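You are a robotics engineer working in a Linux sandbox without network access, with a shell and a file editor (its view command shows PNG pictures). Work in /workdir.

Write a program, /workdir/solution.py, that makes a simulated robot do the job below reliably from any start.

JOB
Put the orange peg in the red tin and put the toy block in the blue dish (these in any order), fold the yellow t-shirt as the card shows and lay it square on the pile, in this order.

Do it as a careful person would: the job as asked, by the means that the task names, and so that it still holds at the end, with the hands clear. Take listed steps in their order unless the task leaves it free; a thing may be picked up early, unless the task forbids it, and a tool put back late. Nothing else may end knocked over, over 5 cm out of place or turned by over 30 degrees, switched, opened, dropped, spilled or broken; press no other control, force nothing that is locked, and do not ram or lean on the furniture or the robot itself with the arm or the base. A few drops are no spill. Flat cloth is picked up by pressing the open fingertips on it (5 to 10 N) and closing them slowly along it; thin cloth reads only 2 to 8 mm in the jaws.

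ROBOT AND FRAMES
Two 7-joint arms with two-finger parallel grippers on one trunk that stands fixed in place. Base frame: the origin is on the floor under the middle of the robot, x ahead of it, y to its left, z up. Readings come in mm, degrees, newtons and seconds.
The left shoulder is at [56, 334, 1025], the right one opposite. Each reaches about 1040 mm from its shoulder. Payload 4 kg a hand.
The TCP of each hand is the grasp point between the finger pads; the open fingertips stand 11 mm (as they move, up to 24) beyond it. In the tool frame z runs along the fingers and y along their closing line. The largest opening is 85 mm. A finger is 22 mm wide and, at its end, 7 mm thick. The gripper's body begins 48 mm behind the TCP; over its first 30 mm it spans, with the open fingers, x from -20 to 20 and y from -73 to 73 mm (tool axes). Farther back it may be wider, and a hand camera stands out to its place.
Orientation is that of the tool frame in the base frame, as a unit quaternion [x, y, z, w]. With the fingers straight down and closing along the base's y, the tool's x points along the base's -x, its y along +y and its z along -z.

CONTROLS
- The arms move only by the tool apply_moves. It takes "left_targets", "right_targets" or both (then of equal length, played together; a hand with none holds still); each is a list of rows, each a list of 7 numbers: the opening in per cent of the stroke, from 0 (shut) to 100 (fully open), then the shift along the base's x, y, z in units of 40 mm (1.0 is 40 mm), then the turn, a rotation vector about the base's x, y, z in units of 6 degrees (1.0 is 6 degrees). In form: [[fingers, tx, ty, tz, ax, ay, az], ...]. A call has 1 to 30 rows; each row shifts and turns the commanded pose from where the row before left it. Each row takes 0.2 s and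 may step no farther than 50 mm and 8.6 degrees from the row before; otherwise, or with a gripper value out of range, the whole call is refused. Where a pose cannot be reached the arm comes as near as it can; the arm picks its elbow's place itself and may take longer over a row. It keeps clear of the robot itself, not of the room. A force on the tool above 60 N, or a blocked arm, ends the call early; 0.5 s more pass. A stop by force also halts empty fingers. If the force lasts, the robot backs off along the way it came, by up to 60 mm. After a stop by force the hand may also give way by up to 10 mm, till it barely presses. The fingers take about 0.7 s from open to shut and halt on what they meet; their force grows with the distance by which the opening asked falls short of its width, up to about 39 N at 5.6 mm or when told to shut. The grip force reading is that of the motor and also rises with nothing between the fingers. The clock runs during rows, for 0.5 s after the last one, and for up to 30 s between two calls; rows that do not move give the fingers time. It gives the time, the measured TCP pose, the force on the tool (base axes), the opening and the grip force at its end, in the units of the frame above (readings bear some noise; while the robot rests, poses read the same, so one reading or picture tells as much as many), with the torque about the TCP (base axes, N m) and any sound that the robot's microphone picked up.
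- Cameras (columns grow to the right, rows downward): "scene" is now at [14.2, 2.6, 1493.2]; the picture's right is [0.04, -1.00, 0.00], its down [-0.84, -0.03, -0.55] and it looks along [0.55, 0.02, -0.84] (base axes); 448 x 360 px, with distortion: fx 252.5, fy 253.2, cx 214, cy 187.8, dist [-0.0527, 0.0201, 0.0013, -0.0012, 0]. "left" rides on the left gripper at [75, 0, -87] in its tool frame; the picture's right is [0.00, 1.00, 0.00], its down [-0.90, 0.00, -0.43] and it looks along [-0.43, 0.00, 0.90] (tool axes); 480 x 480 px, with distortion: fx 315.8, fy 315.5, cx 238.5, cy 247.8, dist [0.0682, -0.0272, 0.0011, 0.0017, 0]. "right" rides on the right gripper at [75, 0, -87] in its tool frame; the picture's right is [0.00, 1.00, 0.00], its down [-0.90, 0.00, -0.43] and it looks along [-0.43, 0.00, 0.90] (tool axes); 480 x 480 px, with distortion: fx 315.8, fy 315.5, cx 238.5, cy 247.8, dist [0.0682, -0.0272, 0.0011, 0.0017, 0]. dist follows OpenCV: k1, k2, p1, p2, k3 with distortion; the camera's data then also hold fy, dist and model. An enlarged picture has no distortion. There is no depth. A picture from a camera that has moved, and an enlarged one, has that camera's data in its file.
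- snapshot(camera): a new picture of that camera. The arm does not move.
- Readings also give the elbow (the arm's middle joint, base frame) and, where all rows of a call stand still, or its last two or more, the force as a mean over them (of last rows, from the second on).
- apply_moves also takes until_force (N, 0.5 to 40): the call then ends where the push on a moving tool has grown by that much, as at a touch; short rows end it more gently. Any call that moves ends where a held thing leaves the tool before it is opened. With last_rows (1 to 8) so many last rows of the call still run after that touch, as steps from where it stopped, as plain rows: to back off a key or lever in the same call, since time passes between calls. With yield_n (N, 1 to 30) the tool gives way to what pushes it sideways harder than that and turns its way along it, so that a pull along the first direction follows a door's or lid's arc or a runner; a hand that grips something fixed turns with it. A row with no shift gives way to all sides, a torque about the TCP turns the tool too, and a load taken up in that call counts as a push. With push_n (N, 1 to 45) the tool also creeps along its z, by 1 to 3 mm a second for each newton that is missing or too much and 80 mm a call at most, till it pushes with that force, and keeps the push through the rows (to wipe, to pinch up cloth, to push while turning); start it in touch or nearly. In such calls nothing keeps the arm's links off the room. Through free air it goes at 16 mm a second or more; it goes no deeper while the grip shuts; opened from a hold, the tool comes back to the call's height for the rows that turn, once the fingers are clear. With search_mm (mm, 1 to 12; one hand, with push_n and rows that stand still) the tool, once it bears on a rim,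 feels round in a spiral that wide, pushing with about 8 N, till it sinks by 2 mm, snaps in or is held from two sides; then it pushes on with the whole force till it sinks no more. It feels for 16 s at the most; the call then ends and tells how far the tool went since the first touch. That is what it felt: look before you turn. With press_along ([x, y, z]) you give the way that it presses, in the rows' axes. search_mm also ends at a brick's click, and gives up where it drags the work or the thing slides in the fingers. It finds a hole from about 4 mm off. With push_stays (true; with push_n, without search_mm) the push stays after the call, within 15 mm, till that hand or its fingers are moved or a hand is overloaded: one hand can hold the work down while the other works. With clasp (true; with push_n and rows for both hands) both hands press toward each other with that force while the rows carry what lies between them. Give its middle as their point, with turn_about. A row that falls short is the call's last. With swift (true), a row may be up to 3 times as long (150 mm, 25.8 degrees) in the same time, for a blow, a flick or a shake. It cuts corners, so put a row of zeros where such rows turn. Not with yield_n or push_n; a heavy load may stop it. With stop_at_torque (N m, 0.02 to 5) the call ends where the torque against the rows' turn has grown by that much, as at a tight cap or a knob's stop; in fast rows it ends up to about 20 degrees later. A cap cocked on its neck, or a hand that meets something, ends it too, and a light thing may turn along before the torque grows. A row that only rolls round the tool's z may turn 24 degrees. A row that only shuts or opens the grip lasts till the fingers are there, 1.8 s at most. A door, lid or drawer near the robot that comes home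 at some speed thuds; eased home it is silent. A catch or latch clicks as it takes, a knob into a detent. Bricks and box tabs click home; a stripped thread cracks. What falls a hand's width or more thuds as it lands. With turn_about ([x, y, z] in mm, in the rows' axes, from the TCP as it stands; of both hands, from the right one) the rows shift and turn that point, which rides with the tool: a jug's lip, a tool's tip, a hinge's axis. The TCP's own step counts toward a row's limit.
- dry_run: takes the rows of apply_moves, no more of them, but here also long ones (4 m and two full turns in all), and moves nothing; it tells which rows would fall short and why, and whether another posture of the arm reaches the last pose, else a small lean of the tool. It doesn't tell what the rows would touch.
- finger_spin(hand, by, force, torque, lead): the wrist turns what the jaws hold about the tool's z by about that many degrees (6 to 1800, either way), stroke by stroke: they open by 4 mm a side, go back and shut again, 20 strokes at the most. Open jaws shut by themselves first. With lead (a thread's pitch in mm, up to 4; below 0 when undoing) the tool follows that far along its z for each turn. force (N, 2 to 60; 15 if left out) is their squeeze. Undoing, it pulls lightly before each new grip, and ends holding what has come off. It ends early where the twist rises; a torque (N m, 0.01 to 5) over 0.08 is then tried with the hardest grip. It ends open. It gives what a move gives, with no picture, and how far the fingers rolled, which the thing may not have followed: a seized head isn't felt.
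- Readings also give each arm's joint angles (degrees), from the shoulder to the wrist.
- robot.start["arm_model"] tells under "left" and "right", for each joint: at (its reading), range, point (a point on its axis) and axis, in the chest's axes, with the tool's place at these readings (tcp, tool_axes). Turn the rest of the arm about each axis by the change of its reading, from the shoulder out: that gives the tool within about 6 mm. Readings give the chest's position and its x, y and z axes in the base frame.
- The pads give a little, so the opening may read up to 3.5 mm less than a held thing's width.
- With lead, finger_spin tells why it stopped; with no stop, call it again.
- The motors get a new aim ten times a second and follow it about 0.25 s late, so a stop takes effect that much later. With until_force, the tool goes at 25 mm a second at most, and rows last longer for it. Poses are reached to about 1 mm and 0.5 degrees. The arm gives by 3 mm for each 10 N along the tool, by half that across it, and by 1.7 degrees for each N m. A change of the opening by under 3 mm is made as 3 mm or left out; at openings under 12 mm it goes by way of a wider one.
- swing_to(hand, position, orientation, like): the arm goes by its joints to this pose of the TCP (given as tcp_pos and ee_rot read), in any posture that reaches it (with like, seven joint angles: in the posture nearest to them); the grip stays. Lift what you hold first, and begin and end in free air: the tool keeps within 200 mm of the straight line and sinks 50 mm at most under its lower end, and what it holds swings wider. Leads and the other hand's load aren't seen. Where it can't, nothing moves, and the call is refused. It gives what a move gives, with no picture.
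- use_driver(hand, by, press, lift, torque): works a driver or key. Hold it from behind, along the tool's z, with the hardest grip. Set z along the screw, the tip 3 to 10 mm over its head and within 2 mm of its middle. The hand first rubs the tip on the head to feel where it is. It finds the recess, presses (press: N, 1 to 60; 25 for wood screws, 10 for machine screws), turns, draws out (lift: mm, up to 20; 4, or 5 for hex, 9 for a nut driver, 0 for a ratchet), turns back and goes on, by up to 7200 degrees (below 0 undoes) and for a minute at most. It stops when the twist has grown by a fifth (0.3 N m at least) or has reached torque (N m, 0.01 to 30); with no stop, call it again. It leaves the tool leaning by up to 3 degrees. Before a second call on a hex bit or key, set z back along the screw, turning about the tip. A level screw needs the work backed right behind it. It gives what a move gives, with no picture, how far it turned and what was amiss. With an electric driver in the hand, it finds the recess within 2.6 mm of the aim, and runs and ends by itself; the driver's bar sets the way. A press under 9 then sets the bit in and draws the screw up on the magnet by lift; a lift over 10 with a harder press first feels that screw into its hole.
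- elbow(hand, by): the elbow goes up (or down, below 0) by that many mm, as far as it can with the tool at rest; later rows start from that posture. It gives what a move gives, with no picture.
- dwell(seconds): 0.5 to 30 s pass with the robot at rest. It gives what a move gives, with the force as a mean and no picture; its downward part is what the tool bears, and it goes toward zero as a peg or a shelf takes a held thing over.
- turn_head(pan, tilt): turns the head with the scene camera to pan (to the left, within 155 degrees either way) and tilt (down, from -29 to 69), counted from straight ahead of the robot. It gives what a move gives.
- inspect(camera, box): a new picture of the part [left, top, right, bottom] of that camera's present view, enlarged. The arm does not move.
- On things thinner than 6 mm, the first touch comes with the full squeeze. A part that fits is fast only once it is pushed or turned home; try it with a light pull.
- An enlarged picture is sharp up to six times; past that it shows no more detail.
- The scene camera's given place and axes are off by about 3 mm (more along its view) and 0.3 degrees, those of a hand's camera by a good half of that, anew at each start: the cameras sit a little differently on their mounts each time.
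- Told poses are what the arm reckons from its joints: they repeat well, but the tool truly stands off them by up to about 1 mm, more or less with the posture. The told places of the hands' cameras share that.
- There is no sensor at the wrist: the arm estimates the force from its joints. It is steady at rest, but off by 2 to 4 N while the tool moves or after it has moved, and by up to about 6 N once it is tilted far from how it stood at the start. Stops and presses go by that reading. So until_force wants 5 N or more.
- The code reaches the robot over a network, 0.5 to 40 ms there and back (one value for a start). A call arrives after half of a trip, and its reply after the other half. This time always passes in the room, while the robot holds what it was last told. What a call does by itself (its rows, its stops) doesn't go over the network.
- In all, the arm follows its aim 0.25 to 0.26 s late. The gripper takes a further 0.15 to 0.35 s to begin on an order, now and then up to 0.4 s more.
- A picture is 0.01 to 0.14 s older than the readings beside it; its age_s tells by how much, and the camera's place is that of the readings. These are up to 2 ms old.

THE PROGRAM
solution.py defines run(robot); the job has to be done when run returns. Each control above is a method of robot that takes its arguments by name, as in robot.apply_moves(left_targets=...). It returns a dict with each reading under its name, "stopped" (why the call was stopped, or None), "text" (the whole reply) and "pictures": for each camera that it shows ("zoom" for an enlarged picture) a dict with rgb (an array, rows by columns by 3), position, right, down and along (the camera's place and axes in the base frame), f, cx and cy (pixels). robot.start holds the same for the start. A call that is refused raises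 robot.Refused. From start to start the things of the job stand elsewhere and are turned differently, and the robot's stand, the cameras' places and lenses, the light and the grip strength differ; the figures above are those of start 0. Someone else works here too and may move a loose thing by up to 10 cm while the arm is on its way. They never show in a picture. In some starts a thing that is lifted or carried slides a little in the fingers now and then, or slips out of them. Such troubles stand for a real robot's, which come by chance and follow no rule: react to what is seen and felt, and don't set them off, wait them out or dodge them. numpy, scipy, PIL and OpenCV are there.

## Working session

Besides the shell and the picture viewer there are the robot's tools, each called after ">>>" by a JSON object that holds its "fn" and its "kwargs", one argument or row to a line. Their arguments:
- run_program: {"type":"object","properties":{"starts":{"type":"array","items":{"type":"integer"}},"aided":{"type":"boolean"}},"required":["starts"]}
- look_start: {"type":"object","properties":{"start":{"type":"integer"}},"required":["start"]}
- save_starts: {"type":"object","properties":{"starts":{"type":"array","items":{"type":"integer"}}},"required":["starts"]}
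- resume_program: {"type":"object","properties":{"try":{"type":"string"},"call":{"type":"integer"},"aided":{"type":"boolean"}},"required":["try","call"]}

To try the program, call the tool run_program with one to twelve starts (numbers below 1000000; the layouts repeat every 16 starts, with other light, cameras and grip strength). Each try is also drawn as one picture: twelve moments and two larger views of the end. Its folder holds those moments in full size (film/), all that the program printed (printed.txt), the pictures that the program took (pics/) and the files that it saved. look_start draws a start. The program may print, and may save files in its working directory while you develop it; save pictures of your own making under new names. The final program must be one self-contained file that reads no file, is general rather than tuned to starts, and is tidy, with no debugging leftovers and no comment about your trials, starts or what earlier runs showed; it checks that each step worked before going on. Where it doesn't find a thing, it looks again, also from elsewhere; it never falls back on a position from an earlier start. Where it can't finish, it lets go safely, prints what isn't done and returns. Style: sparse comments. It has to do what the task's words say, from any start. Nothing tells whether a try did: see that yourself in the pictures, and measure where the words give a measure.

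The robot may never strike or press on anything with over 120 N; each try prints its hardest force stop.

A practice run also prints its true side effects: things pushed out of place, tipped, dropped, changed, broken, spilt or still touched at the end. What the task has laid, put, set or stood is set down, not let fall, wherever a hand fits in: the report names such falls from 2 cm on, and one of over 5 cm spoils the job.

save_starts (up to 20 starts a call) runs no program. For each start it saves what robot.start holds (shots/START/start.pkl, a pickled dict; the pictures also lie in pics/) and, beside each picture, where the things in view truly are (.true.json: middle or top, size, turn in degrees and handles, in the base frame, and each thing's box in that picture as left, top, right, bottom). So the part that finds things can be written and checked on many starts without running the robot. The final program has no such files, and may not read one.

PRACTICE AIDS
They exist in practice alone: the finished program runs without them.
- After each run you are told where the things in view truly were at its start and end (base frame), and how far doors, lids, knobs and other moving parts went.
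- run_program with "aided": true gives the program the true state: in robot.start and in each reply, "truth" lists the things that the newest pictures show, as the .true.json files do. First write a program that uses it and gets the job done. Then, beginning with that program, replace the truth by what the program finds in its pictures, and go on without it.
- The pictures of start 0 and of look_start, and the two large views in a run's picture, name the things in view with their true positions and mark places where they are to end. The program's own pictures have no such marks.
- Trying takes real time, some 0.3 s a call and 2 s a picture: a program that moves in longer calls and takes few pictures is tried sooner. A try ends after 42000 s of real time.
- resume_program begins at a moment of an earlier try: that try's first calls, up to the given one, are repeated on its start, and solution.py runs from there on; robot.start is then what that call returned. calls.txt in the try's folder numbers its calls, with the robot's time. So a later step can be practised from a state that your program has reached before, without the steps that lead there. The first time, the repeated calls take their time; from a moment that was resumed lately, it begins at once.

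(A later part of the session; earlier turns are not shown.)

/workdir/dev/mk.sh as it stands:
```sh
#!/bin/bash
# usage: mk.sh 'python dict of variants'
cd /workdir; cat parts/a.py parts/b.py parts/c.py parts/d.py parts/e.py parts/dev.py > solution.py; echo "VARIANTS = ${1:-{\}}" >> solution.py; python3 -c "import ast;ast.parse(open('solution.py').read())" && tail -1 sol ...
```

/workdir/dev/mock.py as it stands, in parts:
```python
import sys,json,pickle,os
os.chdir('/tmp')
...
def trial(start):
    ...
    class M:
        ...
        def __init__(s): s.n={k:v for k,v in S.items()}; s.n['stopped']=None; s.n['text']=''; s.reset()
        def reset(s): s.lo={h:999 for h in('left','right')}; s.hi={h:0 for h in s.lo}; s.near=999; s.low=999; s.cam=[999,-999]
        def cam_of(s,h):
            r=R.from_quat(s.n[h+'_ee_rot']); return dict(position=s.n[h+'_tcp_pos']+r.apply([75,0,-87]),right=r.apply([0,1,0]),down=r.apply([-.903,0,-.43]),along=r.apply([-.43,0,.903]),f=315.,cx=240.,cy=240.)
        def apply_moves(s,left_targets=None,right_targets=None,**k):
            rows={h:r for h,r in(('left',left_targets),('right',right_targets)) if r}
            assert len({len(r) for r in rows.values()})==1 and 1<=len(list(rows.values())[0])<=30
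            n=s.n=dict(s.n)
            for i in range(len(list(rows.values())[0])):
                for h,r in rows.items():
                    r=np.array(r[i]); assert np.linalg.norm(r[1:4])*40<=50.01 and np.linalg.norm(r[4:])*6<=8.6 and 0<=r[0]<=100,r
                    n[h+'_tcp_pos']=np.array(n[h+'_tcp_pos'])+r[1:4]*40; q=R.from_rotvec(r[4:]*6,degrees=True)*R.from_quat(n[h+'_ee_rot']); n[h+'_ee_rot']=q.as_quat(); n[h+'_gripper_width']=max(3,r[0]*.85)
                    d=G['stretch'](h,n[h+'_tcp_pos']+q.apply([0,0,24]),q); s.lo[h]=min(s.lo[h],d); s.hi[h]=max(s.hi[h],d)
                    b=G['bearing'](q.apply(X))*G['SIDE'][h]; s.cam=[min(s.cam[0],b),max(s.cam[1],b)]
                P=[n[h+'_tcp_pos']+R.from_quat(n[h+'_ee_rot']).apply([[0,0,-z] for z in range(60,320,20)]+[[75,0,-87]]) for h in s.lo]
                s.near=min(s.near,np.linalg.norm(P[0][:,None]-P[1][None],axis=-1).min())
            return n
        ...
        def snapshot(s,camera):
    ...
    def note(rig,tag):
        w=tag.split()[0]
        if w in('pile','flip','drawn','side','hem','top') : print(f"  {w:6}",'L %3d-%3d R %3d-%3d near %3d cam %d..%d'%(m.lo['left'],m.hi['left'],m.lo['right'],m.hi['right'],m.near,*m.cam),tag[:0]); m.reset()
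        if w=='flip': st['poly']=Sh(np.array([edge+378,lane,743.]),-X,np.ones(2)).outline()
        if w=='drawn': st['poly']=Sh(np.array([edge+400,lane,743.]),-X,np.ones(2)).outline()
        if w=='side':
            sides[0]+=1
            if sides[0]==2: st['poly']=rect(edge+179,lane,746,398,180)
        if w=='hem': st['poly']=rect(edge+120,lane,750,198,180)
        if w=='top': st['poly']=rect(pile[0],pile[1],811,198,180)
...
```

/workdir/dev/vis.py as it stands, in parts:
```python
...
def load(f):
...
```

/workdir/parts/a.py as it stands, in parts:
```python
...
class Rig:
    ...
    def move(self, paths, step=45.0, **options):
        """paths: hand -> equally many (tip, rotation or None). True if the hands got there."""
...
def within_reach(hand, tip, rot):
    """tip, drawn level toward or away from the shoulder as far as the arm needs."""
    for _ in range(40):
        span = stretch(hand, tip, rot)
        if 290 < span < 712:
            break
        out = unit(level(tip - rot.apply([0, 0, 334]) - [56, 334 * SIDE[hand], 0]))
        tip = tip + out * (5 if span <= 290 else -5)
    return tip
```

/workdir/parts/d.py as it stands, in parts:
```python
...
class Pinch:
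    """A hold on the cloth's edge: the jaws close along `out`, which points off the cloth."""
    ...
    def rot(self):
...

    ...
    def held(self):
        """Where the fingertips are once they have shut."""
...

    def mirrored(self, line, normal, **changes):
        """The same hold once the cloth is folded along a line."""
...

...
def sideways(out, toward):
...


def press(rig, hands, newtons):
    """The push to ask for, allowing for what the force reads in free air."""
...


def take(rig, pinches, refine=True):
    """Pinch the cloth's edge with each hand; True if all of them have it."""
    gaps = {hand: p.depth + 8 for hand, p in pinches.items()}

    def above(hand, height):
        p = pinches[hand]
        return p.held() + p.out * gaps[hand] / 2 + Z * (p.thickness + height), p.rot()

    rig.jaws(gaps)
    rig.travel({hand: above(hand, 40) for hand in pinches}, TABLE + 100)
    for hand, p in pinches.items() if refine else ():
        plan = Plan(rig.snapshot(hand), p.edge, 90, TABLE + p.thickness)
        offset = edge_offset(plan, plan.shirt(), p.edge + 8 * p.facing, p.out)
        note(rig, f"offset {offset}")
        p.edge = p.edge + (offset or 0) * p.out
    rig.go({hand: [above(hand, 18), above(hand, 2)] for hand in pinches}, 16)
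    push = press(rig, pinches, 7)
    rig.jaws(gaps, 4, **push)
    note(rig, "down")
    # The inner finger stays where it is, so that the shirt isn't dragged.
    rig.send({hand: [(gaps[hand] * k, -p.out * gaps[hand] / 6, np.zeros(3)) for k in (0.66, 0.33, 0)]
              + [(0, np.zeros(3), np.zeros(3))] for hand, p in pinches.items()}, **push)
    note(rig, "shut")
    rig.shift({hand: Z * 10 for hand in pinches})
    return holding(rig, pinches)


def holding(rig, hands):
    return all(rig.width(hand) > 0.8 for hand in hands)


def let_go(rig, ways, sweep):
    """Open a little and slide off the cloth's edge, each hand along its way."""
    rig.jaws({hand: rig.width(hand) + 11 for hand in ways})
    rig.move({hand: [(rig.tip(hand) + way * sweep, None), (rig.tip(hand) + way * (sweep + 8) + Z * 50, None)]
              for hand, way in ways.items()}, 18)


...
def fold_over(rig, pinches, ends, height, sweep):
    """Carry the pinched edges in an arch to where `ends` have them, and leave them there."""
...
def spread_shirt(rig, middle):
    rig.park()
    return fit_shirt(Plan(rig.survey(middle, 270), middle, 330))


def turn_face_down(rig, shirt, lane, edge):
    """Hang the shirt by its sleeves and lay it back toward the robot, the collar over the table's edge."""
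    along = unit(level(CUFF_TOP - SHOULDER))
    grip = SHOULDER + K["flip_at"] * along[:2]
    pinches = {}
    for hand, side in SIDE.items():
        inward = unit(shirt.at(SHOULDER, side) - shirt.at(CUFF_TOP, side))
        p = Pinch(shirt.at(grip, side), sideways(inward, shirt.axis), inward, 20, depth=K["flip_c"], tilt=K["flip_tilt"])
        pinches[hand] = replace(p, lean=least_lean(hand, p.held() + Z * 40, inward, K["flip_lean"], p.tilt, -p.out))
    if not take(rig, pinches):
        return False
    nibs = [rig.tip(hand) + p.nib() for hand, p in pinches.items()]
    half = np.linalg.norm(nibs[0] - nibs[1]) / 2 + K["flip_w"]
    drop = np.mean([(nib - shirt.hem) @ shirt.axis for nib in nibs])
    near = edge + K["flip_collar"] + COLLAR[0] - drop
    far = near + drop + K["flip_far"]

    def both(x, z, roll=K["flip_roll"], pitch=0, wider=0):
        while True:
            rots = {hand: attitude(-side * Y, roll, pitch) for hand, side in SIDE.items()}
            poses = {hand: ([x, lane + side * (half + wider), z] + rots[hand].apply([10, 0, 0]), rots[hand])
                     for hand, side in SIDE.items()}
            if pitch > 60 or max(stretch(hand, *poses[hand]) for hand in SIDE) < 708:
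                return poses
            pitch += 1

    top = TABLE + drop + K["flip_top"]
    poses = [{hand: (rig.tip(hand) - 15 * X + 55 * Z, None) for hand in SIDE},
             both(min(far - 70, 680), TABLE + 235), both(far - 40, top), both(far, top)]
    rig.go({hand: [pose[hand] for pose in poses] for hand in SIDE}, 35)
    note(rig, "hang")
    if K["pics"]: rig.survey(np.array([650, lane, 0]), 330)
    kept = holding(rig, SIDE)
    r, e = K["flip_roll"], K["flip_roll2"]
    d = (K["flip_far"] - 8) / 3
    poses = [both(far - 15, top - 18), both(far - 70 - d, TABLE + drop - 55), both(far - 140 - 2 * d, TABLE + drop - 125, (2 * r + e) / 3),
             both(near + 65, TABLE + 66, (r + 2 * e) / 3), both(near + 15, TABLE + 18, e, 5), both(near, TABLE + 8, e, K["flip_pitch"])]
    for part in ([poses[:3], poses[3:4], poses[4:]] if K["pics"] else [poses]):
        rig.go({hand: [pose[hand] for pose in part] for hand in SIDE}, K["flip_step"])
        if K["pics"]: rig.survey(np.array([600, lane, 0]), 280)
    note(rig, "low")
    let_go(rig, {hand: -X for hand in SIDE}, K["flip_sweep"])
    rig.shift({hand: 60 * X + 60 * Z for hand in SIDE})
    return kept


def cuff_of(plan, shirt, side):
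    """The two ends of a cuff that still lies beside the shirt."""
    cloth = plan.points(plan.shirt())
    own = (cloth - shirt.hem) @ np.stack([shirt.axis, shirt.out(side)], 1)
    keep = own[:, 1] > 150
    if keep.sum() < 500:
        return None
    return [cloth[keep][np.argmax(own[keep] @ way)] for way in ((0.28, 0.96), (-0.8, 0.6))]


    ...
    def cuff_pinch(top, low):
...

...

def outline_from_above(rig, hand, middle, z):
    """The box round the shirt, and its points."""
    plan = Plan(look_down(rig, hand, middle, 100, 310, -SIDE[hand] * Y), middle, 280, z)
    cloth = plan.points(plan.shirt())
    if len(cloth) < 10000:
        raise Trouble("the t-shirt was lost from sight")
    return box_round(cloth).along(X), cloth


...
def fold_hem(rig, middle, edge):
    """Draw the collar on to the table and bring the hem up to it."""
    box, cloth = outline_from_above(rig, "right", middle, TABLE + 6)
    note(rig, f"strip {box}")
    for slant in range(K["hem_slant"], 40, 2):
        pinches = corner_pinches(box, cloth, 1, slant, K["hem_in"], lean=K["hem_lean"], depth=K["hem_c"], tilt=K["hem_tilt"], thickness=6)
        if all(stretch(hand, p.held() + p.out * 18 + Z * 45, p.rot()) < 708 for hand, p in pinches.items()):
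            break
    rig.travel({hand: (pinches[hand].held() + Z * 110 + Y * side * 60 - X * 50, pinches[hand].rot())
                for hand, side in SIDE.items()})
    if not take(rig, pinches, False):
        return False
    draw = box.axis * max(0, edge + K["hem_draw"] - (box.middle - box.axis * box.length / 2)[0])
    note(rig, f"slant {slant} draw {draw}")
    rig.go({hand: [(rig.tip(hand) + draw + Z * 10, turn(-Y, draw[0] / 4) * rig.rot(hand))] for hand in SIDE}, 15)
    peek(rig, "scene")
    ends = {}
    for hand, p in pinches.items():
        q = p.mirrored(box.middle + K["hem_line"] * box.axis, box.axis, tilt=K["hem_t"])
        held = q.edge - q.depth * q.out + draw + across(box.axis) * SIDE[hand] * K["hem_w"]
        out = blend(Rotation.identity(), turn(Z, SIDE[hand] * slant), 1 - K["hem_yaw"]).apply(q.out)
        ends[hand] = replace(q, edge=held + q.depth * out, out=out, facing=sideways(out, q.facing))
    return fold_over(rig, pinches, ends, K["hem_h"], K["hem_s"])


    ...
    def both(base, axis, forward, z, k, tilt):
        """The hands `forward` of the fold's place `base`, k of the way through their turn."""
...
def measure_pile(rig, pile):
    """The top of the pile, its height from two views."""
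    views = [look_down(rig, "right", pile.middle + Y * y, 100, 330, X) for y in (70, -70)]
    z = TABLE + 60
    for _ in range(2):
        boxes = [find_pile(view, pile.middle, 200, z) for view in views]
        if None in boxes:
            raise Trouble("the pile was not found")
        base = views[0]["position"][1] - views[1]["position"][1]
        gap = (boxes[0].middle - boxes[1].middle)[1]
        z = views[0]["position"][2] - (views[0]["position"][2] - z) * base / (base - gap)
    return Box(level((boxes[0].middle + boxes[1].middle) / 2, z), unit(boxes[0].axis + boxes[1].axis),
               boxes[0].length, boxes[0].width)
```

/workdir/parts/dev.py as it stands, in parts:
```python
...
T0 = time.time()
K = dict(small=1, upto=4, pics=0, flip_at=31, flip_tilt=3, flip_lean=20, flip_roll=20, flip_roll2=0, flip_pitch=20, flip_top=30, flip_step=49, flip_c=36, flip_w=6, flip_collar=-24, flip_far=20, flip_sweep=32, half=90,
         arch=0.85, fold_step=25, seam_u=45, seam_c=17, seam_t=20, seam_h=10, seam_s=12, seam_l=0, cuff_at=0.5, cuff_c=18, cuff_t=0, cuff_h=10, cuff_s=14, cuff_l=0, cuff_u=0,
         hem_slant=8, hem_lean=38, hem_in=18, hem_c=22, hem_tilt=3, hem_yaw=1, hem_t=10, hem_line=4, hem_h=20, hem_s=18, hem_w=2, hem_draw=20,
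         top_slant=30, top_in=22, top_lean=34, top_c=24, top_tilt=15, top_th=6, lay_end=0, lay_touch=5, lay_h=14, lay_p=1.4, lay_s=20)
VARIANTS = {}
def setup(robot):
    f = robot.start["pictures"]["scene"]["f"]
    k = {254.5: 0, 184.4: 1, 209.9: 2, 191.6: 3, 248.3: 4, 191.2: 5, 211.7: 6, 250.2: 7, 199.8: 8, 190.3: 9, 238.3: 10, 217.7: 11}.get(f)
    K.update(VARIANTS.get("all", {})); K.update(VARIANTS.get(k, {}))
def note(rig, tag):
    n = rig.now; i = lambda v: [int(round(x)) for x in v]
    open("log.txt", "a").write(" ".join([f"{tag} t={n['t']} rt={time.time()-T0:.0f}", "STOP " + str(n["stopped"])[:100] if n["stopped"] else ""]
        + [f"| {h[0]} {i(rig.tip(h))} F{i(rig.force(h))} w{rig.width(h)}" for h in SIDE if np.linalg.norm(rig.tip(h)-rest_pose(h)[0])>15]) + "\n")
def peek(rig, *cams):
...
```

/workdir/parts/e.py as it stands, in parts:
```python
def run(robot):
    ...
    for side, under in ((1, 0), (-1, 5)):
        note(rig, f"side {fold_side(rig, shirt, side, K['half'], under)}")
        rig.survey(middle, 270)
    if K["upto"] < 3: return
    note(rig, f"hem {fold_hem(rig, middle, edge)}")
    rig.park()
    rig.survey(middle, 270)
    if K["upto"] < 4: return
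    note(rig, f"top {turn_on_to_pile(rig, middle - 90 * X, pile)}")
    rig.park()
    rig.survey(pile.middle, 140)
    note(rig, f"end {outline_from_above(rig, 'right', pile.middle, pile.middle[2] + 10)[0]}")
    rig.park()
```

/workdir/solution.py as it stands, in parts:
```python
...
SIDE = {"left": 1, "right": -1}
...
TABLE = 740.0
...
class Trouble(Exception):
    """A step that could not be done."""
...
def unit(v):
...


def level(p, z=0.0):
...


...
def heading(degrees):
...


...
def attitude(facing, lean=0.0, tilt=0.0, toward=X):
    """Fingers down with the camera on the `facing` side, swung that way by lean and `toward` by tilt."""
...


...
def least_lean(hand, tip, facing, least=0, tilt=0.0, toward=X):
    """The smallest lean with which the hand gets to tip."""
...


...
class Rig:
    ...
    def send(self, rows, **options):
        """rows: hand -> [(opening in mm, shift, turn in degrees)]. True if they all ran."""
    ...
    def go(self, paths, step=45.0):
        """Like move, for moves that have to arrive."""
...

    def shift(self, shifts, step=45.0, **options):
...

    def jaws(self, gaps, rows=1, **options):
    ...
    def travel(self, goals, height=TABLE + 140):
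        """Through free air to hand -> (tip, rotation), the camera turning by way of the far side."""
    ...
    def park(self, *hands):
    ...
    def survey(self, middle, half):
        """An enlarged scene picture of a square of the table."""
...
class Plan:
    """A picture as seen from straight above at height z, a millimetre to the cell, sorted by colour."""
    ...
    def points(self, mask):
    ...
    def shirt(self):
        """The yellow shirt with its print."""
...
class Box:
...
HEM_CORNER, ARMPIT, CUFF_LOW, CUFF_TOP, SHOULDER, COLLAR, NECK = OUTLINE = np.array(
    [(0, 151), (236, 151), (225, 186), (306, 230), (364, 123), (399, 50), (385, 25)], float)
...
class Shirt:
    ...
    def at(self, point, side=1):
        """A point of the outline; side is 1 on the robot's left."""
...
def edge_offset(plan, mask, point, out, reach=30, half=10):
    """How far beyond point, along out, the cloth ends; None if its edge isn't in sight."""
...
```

```bash
cd /workdir; python3 - <<'E'
d=open('parts/d.py').read()
a=d.index('def take('); b=d.index('def holding(')
d=d[:a]+'''def pinch(rig, pinches, refine):
    gaps = {hand: p.depth + 9 for hand, p in pinches.items()}

    def above(hand, height):
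        p = pinches[hand]
        return p.held() + p.out * gaps[hand] / 2 + Z * (p.thickness + height), p.rot()

    rig.jaws(gaps)
    rig.travel({hand: above(hand, 40) for hand in pinches}, TABLE + 50)
    for hand, p in pinches.items() if refine else ():
        plan = Plan(rig.snapshot(hand), p.edge, 90, TABLE + p.thickness)
        offset = edge_offset(plan, plan.shirt(), p.edge + 8 * p.facing, p.out)
        note(rig, f"offset {offset}")
        p.edge = p.edge + (offset or 0) * p.out
    rig.go({hand: [above(hand, 18), above(hand, 2)] for hand in pinches}, 16)
    push = press(rig, pinches, 7)
    rig.jaws(gaps, 4, **push)
    note(rig, "down")
    # The inner finger stays where it is, so that the shirt isn't dragged.
    rig.send({hand: [(gaps[hand] * k / 5, -p.out * gaps[hand] / 10, np.zeros(3)) for k in range(4, -1, -1)]
              + [(0, np.zeros(3), np.zeros(3))] for hand, p in pinches.items()}, **push)
    note(rig, "shut")
    rig.shift({hand: Z * 10 for hand in pinches})


def take(rig, pinches, refine=True):
    """Pinch the cloth's edge with each hand, and again with one that comes up empty."""
    empty = pinches
    rig.travel({hand: (p.held() + Z * 90 - 40 * level(p.rot().apply(Z)), p.rot()) for hand, p in pinches.items()},
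               TABLE + 100)
    for _ in range(4):
        pinch(rig, empty, refine)
        empty = {hand: p for hand, p in pinches.items() if not holding(rig, [hand])}
        if not empty:
            return
        note(rig, "MISS")
        for p in empty.values():
            p.depth += 4
    raise Trouble("the t-shirt could not be pinched")


'''+d[b:]
d=d.replace('''    if not take(rig, pinches):
        return False
''','''    take(rig, pinches)
''').replace('''    if not take(rig, pinches, False):
        return False
''','''    take(rig, pinches, False)
''')
import re
d=re.sub(r'    rig.travel\(\{hand: \(pinches\[hand\].held\(\) \+ Z \* 110.*\n.*\n','',d)
d=d.replace('''    def both(x, z, roll=K["flip_roll"], pitch=0, wider=0):
        while True:
            rots = {hand: attitude(-side * Y, roll, pitch) for hand, side in SIDE.items()}
            poses = {hand: ([x, lane + side * (half + wider), z]''','''    def both(x, z, roll=K["flip_roll"], pitch=0):
        while True:
            rots = {hand: attitude(heading(side * (K["flip_yaw"] - 90)), roll, pitch) for hand, side in SIDE.items()}
            poses = {hand: ([x, lane + side * half, z]''')
d=d.replace('''    if K["pics"]: rig.survey(np.array([650, lane, 0]), 330)
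''','').replace('''    for part in ([poses[:3], poses[3:4], poses[4:]] if K["pics"] else [poses]):
        rig.go({hand: [pose[hand] for pose in part] for hand in SIDE}, K["flip_step"])
        if K["pics"]: rig.survey(np.array([600, lane, 0]), 280)
''','''    rig.go({hand: [pose[hand] for pose in poses] for hand in SIDE}, K["flip_step"])
    peek(rig, "scene")
''').replace('let_go(rig, {hand: -X for hand in SIDE}, K["flip_sweep"])','let_go(rig, {hand: heading(180 - side * K["flip_out"]) for hand, side in SIDE.items()}, K["flip_sweep"])')
a=d.index('def cuff_of('); b=d.index('def outline_from_above(')
d=d[:a]+'''def cuff_pinch(rig, shirt, side):
    """A pinch near the tip of a sleeve that still lies beside the shirt."""
    middle = shirt.at((200, 0))
    plan = Plan(rig.survey(middle, 270), middle, 330)
    cloth = plan.points(plan.shirt())
    own = (cloth - shirt.hem) @ np.stack([shirt.axis, shirt.out(side)], 1)
    keep = (own[:, 1] > 125) & (own[:, 0] > 170)
    if keep.sum() < 500:
        raise Trouble("a sleeve was not found")
    cloth, own = cloth[keep], own[keep]
    cuff = shirt.at(CUFF_LOW, side) - shirt.at(CUFF_TOP, side)
    tip = cloth[np.argmax(own @ (0.28, 0.96))]
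    low = cloth[np.argmax(own @ (-0.5, 0.87))]
    way = unit(cuff + (low - tip) * 2)
    spread = own[:, 1].max() > CUFF_TOP[1] - 22
    note(rig, f"cuff {spread} {own[:, 1].max():.0f}")
    return Pinch(tip + way * (K["cuff_at"] if spread else 12), sideways(way, shirt.out(side)), way, 0, K["cuff_c"])


def fold_side(rig, shirt, side, half, under):
    """Fold one side in, first near the hem and then by the cuff."""
    hand, out = "left" if side > 0 else "right", shirt.out(side)
    flat = cuff_pinch(rig, shirt, side)
    seen = shirt.at((K["seam_u"], HEM_CORNER[1]), side)
    line = shirt.at((K["seam_u"], 0)) + half * out
    p = Pinch(seen, out, sideways(out, X), 0, K["seam_c"])
    end = p.mirrored(line, out).held() + Z * 20
    p.lean = max(least_lean(hand, p.held() + Z * 40, p.facing), least_lean(hand, end, p.facing, 0, K["seam_t"], out))
    take(rig, {hand: p})
    error = p.edge - seen
    fold_over(rig, {hand: p}, {hand: p.mirrored(line + error, out, tilt=K["seam_t"])}, K["seam_h"], K["seam_s"])
    rig.park(hand)
    p = cuff_pinch(rig, shirt, side)
    p.edge = p.edge + error
    take(rig, {hand: p})
    end = flat.mirrored(line + K["cuff_l"] * out, out, tilt=K["cuff_t"], depth=p.depth)
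    end.edge = end.edge + error + K["cuff_u"] * shirt.axis
    fold_over(rig, {hand: p}, {hand: end}, K["cuff_h"] + under, K["cuff_s"])
    rig.park(hand)
    return True


'''+d[b:]
d=d.replace('''    return Box(level((boxes[0].middle + boxes[1].middle) / 2, z), unit(boxes[0].axis + boxes[1].axis),
               boxes[0].length, boxes[0].width)''','''    # The outline is that of the top shirt's rounded edge, half way up its thickness.
    return Box(level((boxes[0].middle + boxes[1].middle) / 2, z + 12), unit(boxes[0].axis + boxes[1].axis),
               boxes[0].length + 7, boxes[0].width + 7)''')
open('parts/d.py','w').write(d)
e=open('parts/e.py').read()
e=e.replace("        rig.survey(middle, 270)\n    if K[\"upto\"] < 3","    rig.survey(middle, 270)\n    if K[\"upto\"] < 3").replace("middle - 90 * X","middle - 60 * X")
open('parts/e.py','w').write(e)
v=open('parts/dev.py').read()
a=v.index('K = dict('); b=v.index('VARIANTS = {}')
v=v[:a]+'''K = dict(small=1, upto=4, flip_at=35, flip_tilt=3, flip_lean=20, flip_roll=20, flip_roll2=0, flip_pitch=20, flip_top=30, flip_step=49, flip_c=34, flip_w=6, flip_collar=-32, flip_far=20, flip_sweep=40, flip_out=40, flip_yaw=0, half=88,
         arch=0.9, fold_step=25, seam_u=45, seam_c=25, seam_t=10, seam_h=10, seam_s=20, cuff_at=24, cuff_c=22, cuff_t=0, cuff_h=10, cuff_s=18, cuff_l=0, cuff_u=0,
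         hem_slant=8, hem_lean=38, hem_in=18, hem_c=26, hem_tilt=3, hem_yaw=1, hem_t=10, hem_line=5, hem_h=20, hem_s=22, hem_w=4, hem_draw=24,
         top_slant=20, top_in=20, top_lean=36, top_c=28, top_tilt=15, top_th=8, lay_end=8, lay_touch=5, lay_h=14, lay_p=1.4, lay_s=26)
'''+v[b:]
a=v.index('    f = robot.start'); b=v.index('def note(')
v=v[:a]+'''    k = START_OF.get(round(robot.start["pictures"]["scene"]["f"] + robot.start["pictures"]["left"]["f"] * 1000, 1))
    K.update(VARIANTS.get("all", {})); K.update(VARIANTS.get(k, {}))
'''+v[b:]
open('parts/dev.py','w').write(v)
open('dev/keys.py','w').write('''import glob,pickle
m={}
for f in glob.glob('/workdir/shots/*/start.pkl'):
    P=pickle.load(open(f,'rb'))['pictures']; m[round(float(P['scene']['f']+P['left']['f']*1000),1)]=int(f.split('/')[-2])
print('START_OF =',m)
''')
s=open('dev/mk.sh').read().replace('> solution.py; echo','> solution.py; python3 dev/keys.py >> solution.py; echo'); open('dev/mk.sh','w').write(s)
E
cat > dev/lg.sh <<'E'
#!/bin/bash
# usage: lg.sh RUN regex [width]
for r in $(ls -d /workdir/runs/$1* | sort -t t -k4 -n | awk -F'start' '{print $2" "$0}' | sort -n | cut -d' ' -f2); do echo -n "${r##*start}: "; grep -E "$2" $r/log.txt | sed -E 's/ t=[0-9.]+ rt=[0-9]+ +/ /; s/array|np.float64|np\.|Box|Shirt|middle=|length=|width=|axis=|hem=|[][()]//g; s/([0-9]\.[0-9]{2})[0-9]+/\1/g; s/ +/ /g; s/ F[-0-9]+, [-0-9]+, / F/g' | ( [ -n "$4" ] && sed 's/|.*//' || cat ) | tr '\n' ';' | cut -c1-${3:-400}; echo; done | grep -v '^$'
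E
chmod +x dev/lg.sh
dev/mk.sh '{2:dict(),4:dict(flip_yaw=12,top_c=36,lay_s=34),5:dict(flip_yaw=-12,top_c=20,lay_s=20),6:dict(flip_roll2=15,top_tilt=28),7:dict(flip_yaw=12,lay_h=8),8:dict(flip_pitch=35,lay_h=22),10:dict(flip_roll=32,flip_roll2=10,top_in=30),11:dict(flip_at=40,flip_c=30,top_in=12),12:dict(cuff_at=16,top_slant=5),13:dict(cuff_at=32,top_slant=32),14:dict(flip_w=10,cuff_u=8,lay_p=1.0),15:dict(flip_w=2,cuff_c=28,cuff_s=24,lay_p=2)}' | cut -c1-50; python3 dev/mock.py 2 3 12 13
```

```text
VARIANTS = {2:dict(),4:dict(flip_yaw=12,top_c=36,l
start 2
  pile   L 542-542 R 326-549 near 821 cam -179..180 
  flip   L 280-700 R 310-707 near 117 cam -97..0 
  side   L 364-726 R 380-518 near 179 cam -89..27 
  side   L 999-  0 R 447-730 near 493 cam -27..27 
  hem    L 347-692 R 354-696 near 137 cam -105..0 
  top    L 351-674 R 350-578 near 110 cam -120..0 
start 3
  pile   L 587-587 R 364-585 near 479 cam -180..0 
  flip   L 324-724 R 350-724 near 118 cam -100..0 
  side   L 403-728 R 413-518 near 180 cam -90..27 
  side   L 999-  0 R 473-727 near 493 cam -28..28 
  hem    L 439-702 R 445-707 near 130 cam -117..0 
  top    L 394-712 R 406-621 near 110 cam -120..0 
start 12
  pile   L 555-555 R 337-549 near 828 cam -179..180 
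  flip   L 284-701 R 305-706 near 117 cam -97..0 
  side   L 366-726 R 378-518 near 179 cam -89..28 
  side   L 999-  0 R 438-727 near 499 cam -28..27 
  hem    L 348-692 R 353-695 near 137 cam -105..0 
  top    L 315-719 R 321-641 near 124 cam -105..0 
start 13
  pile   L 554-554 R 327-561 near 438 cam -179..180 
  flip   L 258-689 R 327-707 near 117 cam -98..0 
  side   L 348-724 R 393-518 near 178 cam -90..28 
  side   L 999-  0 R 451-728 near 446 cam -27..27 
  hem    L 347-690 R 370-704 near 137 cam -105..0 
  top    L 353-628 R 353-574 near  99 cam -132..0 
```

```bash
cd /workdir; python3 - <<'E'
m=open('dev/mock.py').read()
m=m.replace("s.hi[h]=max(s.hi[h],d)","s.hi[h]=max(s.hi[h],d)\n                    if d>715 or d<275: s.bad[h+'/'+'<'.join(f.name for f in traceback.extract_stack()[-4:-7:-1])]=int(d)")
m=m.replace("import sys,json,pickle,os","import sys,json,pickle,os,traceback").replace("s.cam=[999,-999]\n","s.cam=[999,-999]; s.bad={}\n").replace("tag[:0]); m.reset()","m.bad or ''); m.reset()")
open('dev/mock.py','w').write(m)
E
python3 dev/mock.py 3 13
```

```text
start 3
  pile   L 587-587 R 364-585 near 479 cam -180..0 
  flip   L 324-724 R 350-724 near 118 cam -100..0 {'left/<genexpr><move<go': 722, 'right/<genexpr><move<go': 723, 'left/jaws<pinch<take': 722, 'right/jaws<pinch<take': 723, 'left/pinch<take<turn_face_down': 715, 'right/pinch<take<turn_face_down': 716}
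  side   L 403-728 R 413-518 near 180 cam -90..27 {'left/<genexpr><move<let_go': 728, 'left/<genexpr><move<go': 717}
  side   L 999-  0 R 473-727 near 493 cam -28..28 {'right/<genexpr><move<let_go': 727, 'right/<genexpr><move<go': 717}
  hem    L 439-702 R 445-707 near 130 cam -117..0 
  top    L 394-712 R 406-621 near 110 cam -120..0 
start 13
  pile   L 554-554 R 327-561 near 438 cam -179..180 
  flip   L 258-689 R 327-707 near 117 cam -98..0 {'left/<genexpr><move<let_go': 262}
  side   L 348-724 R 393-518 near 178 cam -90..28 {'left/<genexpr><move<let_go': 724, 'left/<genexpr><move<go': 716}
  side   L 999-  0 R 451-728 near 446 cam -27..27 {'right/<genexpr><move<let_go': 728, 'right/<genexpr><move<go': 717}
  hem    L 347-690 R 370-704 near 137 cam -105..0 
  top    L 353-628 R 353-574 near  99 cam -132..0 
```

```bash
cd /workdir; python3 - <<'E'
import pickle,numpy as np
S=pickle.load(open('shots/0/start.pkl','rb')); m=S['arm_model']['left']
J=m['joints'] if 'joints' in m else m
for j in J: print(j if isinstance(j,str) else {k:np.round(v,2).tolist() for k,v in j.items() if k in('range','point','at')})
E
grep -h '^low\|!!' runs/013_start*/log.txt | cut -c1-250
```

```text
at
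range
point
axis
slides
tcp
tool_axes
!!  q[[-11, 55, -3, 68, 3, 55, -1]] t=41.5 rt=41 STOP stopped in row 13 (left hand): the force on the tool changed by as much as was asked; the commanded  | l [659, 433, 750] F[0, -2, 3] w18.2
!!  q[[-8, 40, 1, 105, -1, 33, 1]] t=38.2 rt=38 STOP stopped in row 12 (left hand): the force on the tool changed by as much as was asked; the commanded  | l [504, 403, 749] F[0, 0, 3] w18.5
!!  q[[-8, 60, 0, 57, 0, 61, 0]] t=70.0 rt=75 STOP stopped in row 13 (right hand): the force on the tool changed by as much as was asked; the commanded | r [701, -419, 753] F[-1, 1, 2] w32.0
low t=100.1 rt=272  | l [391, 129, 751] F[0, -1, 2] w2.8 | r [392, -129, 751] F[0, 1, 0] w2.0
!!  q[[-8, 61, -7, 56, 7, 61, -3]] t=40.5 rt=41 STOP stopped in row 13 (left hand): the force on the tool changed by as much as was asked; the commanded  | l [708, 384, 749] F[0, 0, 0] w18.8
!!  q[[-3, 66, 0, 40, 0, 72, 0]] t=75.0 rt=78 STOP stopped in row 6 (right hand): the force on the tool changed by as much as was asked; the commanded  | r [746, -370, 762] F[3, 2, 2] w32.1
low t=107.2 rt=283  | l [437, 151, 751] F[-1, -1, -1] w2.0 | r [437, -116, 751] F[1, 2, 1] w2.0
!!  q[[7, 54, 7, 71, -6, 54, 4]] t=44.0 rt=44 STOP stopped in row 12 (left hand): the force on the tool changed by as much as was asked; the commanded  | l [658, 285, 750] F[0, -1, 2] w18.5
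!!  q[[-14, 62, -5, 53, 5, 64, -2]] t=75.4 rt=80 STOP stopped in row 12 (right hand): the force on the tool changed by as much as was asked; the commanded | r [700, -471, 754] F[1, -1, 1] w31.8
low t=105.1 rt=288  | l [384, 110, 751] F[0, -1, 2] w2.8 | r [384, -158, 750] F[0, -1, 0] w2.1
```

```bash
cd /workdir; python3 - <<'E'
import pickle,numpy as np
from scipy.spatial.transform import Rotation as R
S=pickle.load(open('shots/0/start.pkl','rb')); m=S['arm_model']['left']
print(np.round(m['range']).tolist(), np.round(m['at']))
P=np.array(m['point']); A=np.array(m['axis']); w=np.array(m['tcp'])-310*np.array(m['tool_axes'][2])
for q in (0,5,10,20,130,140,150,160,m['range'][3][1]):
    p=P[3]+R.from_rotvec(A[3]*(q-m['at'][3]),degrees=True).apply(w-P[3]); print(round(q),round(np.linalg.norm(p-[56,334,0])),end='; ')
E
```

```text
[[-175.0, 175.0], [-126.0, 126.0], [-175.0, 175.0], [2.0, 145.0], [-175.0, 175.0], [-117.0, 117.0], [-175.0, 175.0]] [-42.  30. -66.  90.  28.  78. 153.]
0 735; 5 734; 10 732; 20 724; 130 322; 140 267; 150 213; 160 163; 145 240; 
```

```bash
cd /workdir; python3 - <<'E'
d=open('parts/d.py').read()
d=d.replace('''    rig.move({hand: [(rig.tip(hand) + way * sweep, None), (rig.tip(hand) + way * (sweep + 8) + Z * 50, None)]
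''','''    rig.move({hand: [(rig.tip(hand) + way * sweep, None),
                     (within_reach(hand, rig.tip(hand) + way * (sweep + 8) + Z * 50, rig.rot(hand)), None)]
''')
d=d.replace('end = p.mirrored(line, out).held() + Z * 20\n','end = p.mirrored(line, out).held() + Z * 20 - 15 * out\n')
d=d.replace('least_lean(hand, p.held() + Z * 40, inward,','least_lean(hand, p.held() + 20 * p.out + Z * 40, inward,')
open('parts/d.py','w').write(d)
a=open('parts/a.py').read().replace("290 < span < 712","270 < span < 715").replace("span <= 290","span <= 270")
open('parts/a.py','w').write(a)
E
dev/mk.sh '{2:dict(),4:dict(flip_yaw=12,top_c=36,lay_s=34),5:dict(flip_yaw=-12,top_c=20,lay_s=20),6:dict(flip_roll2=15,top_tilt=28),7:dict(flip_yaw=12,lay_h=8),8:dict(flip_pitch=35,lay_h=22),10:dict(flip_roll=32,flip_roll2=10,top_in=30),11:dict(flip_at=40,flip_c=30,top_in=12),12:dict(cuff_at=16,top_slant=5),13:dict(cuff_at=32,top_slant=32),14:dict(flip_w=10,cuff_u=8,lay_p=1.0),15:dict(flip_w=2,cuff_c=28,cuff_s=24,lay_p=2)}' | cut -c1-50; python3 dev/mock.py 3 12 | cut -c1-150
```

```text
VARIANTS = {2:dict(),4:dict(flip_yaw=12,top_c=36,l
start 3
  pile   L 587-587 R 364-585 near 479 cam -180..0 
  flip   L 324-707 R 350-707 near 118 cam -100..0 
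  side   L 403-715 R 413-518 near 180 cam -90..27 {'left/<genexpr><move<let_go': 715}
  side   L 999-  0 R 473-718 near 493 cam -28..28 {'right/<genexpr><move<let_go': 716}
  hem    L 439-702 R 445-707 near 130 cam -117..0 
  top    L 394-712 R 406-621 near 110 cam -120..0 
start 12
  pile   L 555-555 R 337-549 near 828 cam -179..180 
  flip   L 284-701 R 305-706 near 117 cam -97..0 
  side   L 366-713 R 378-518 near 179 cam -89..28 
  side   L 999-  0 R 438-713 near 499 cam -28..27 
  hem    L 348-692 R 353-695 near 137 cam -105..0 
  top    L 315-714 R 321-641 near 124 cam -105..0 
```

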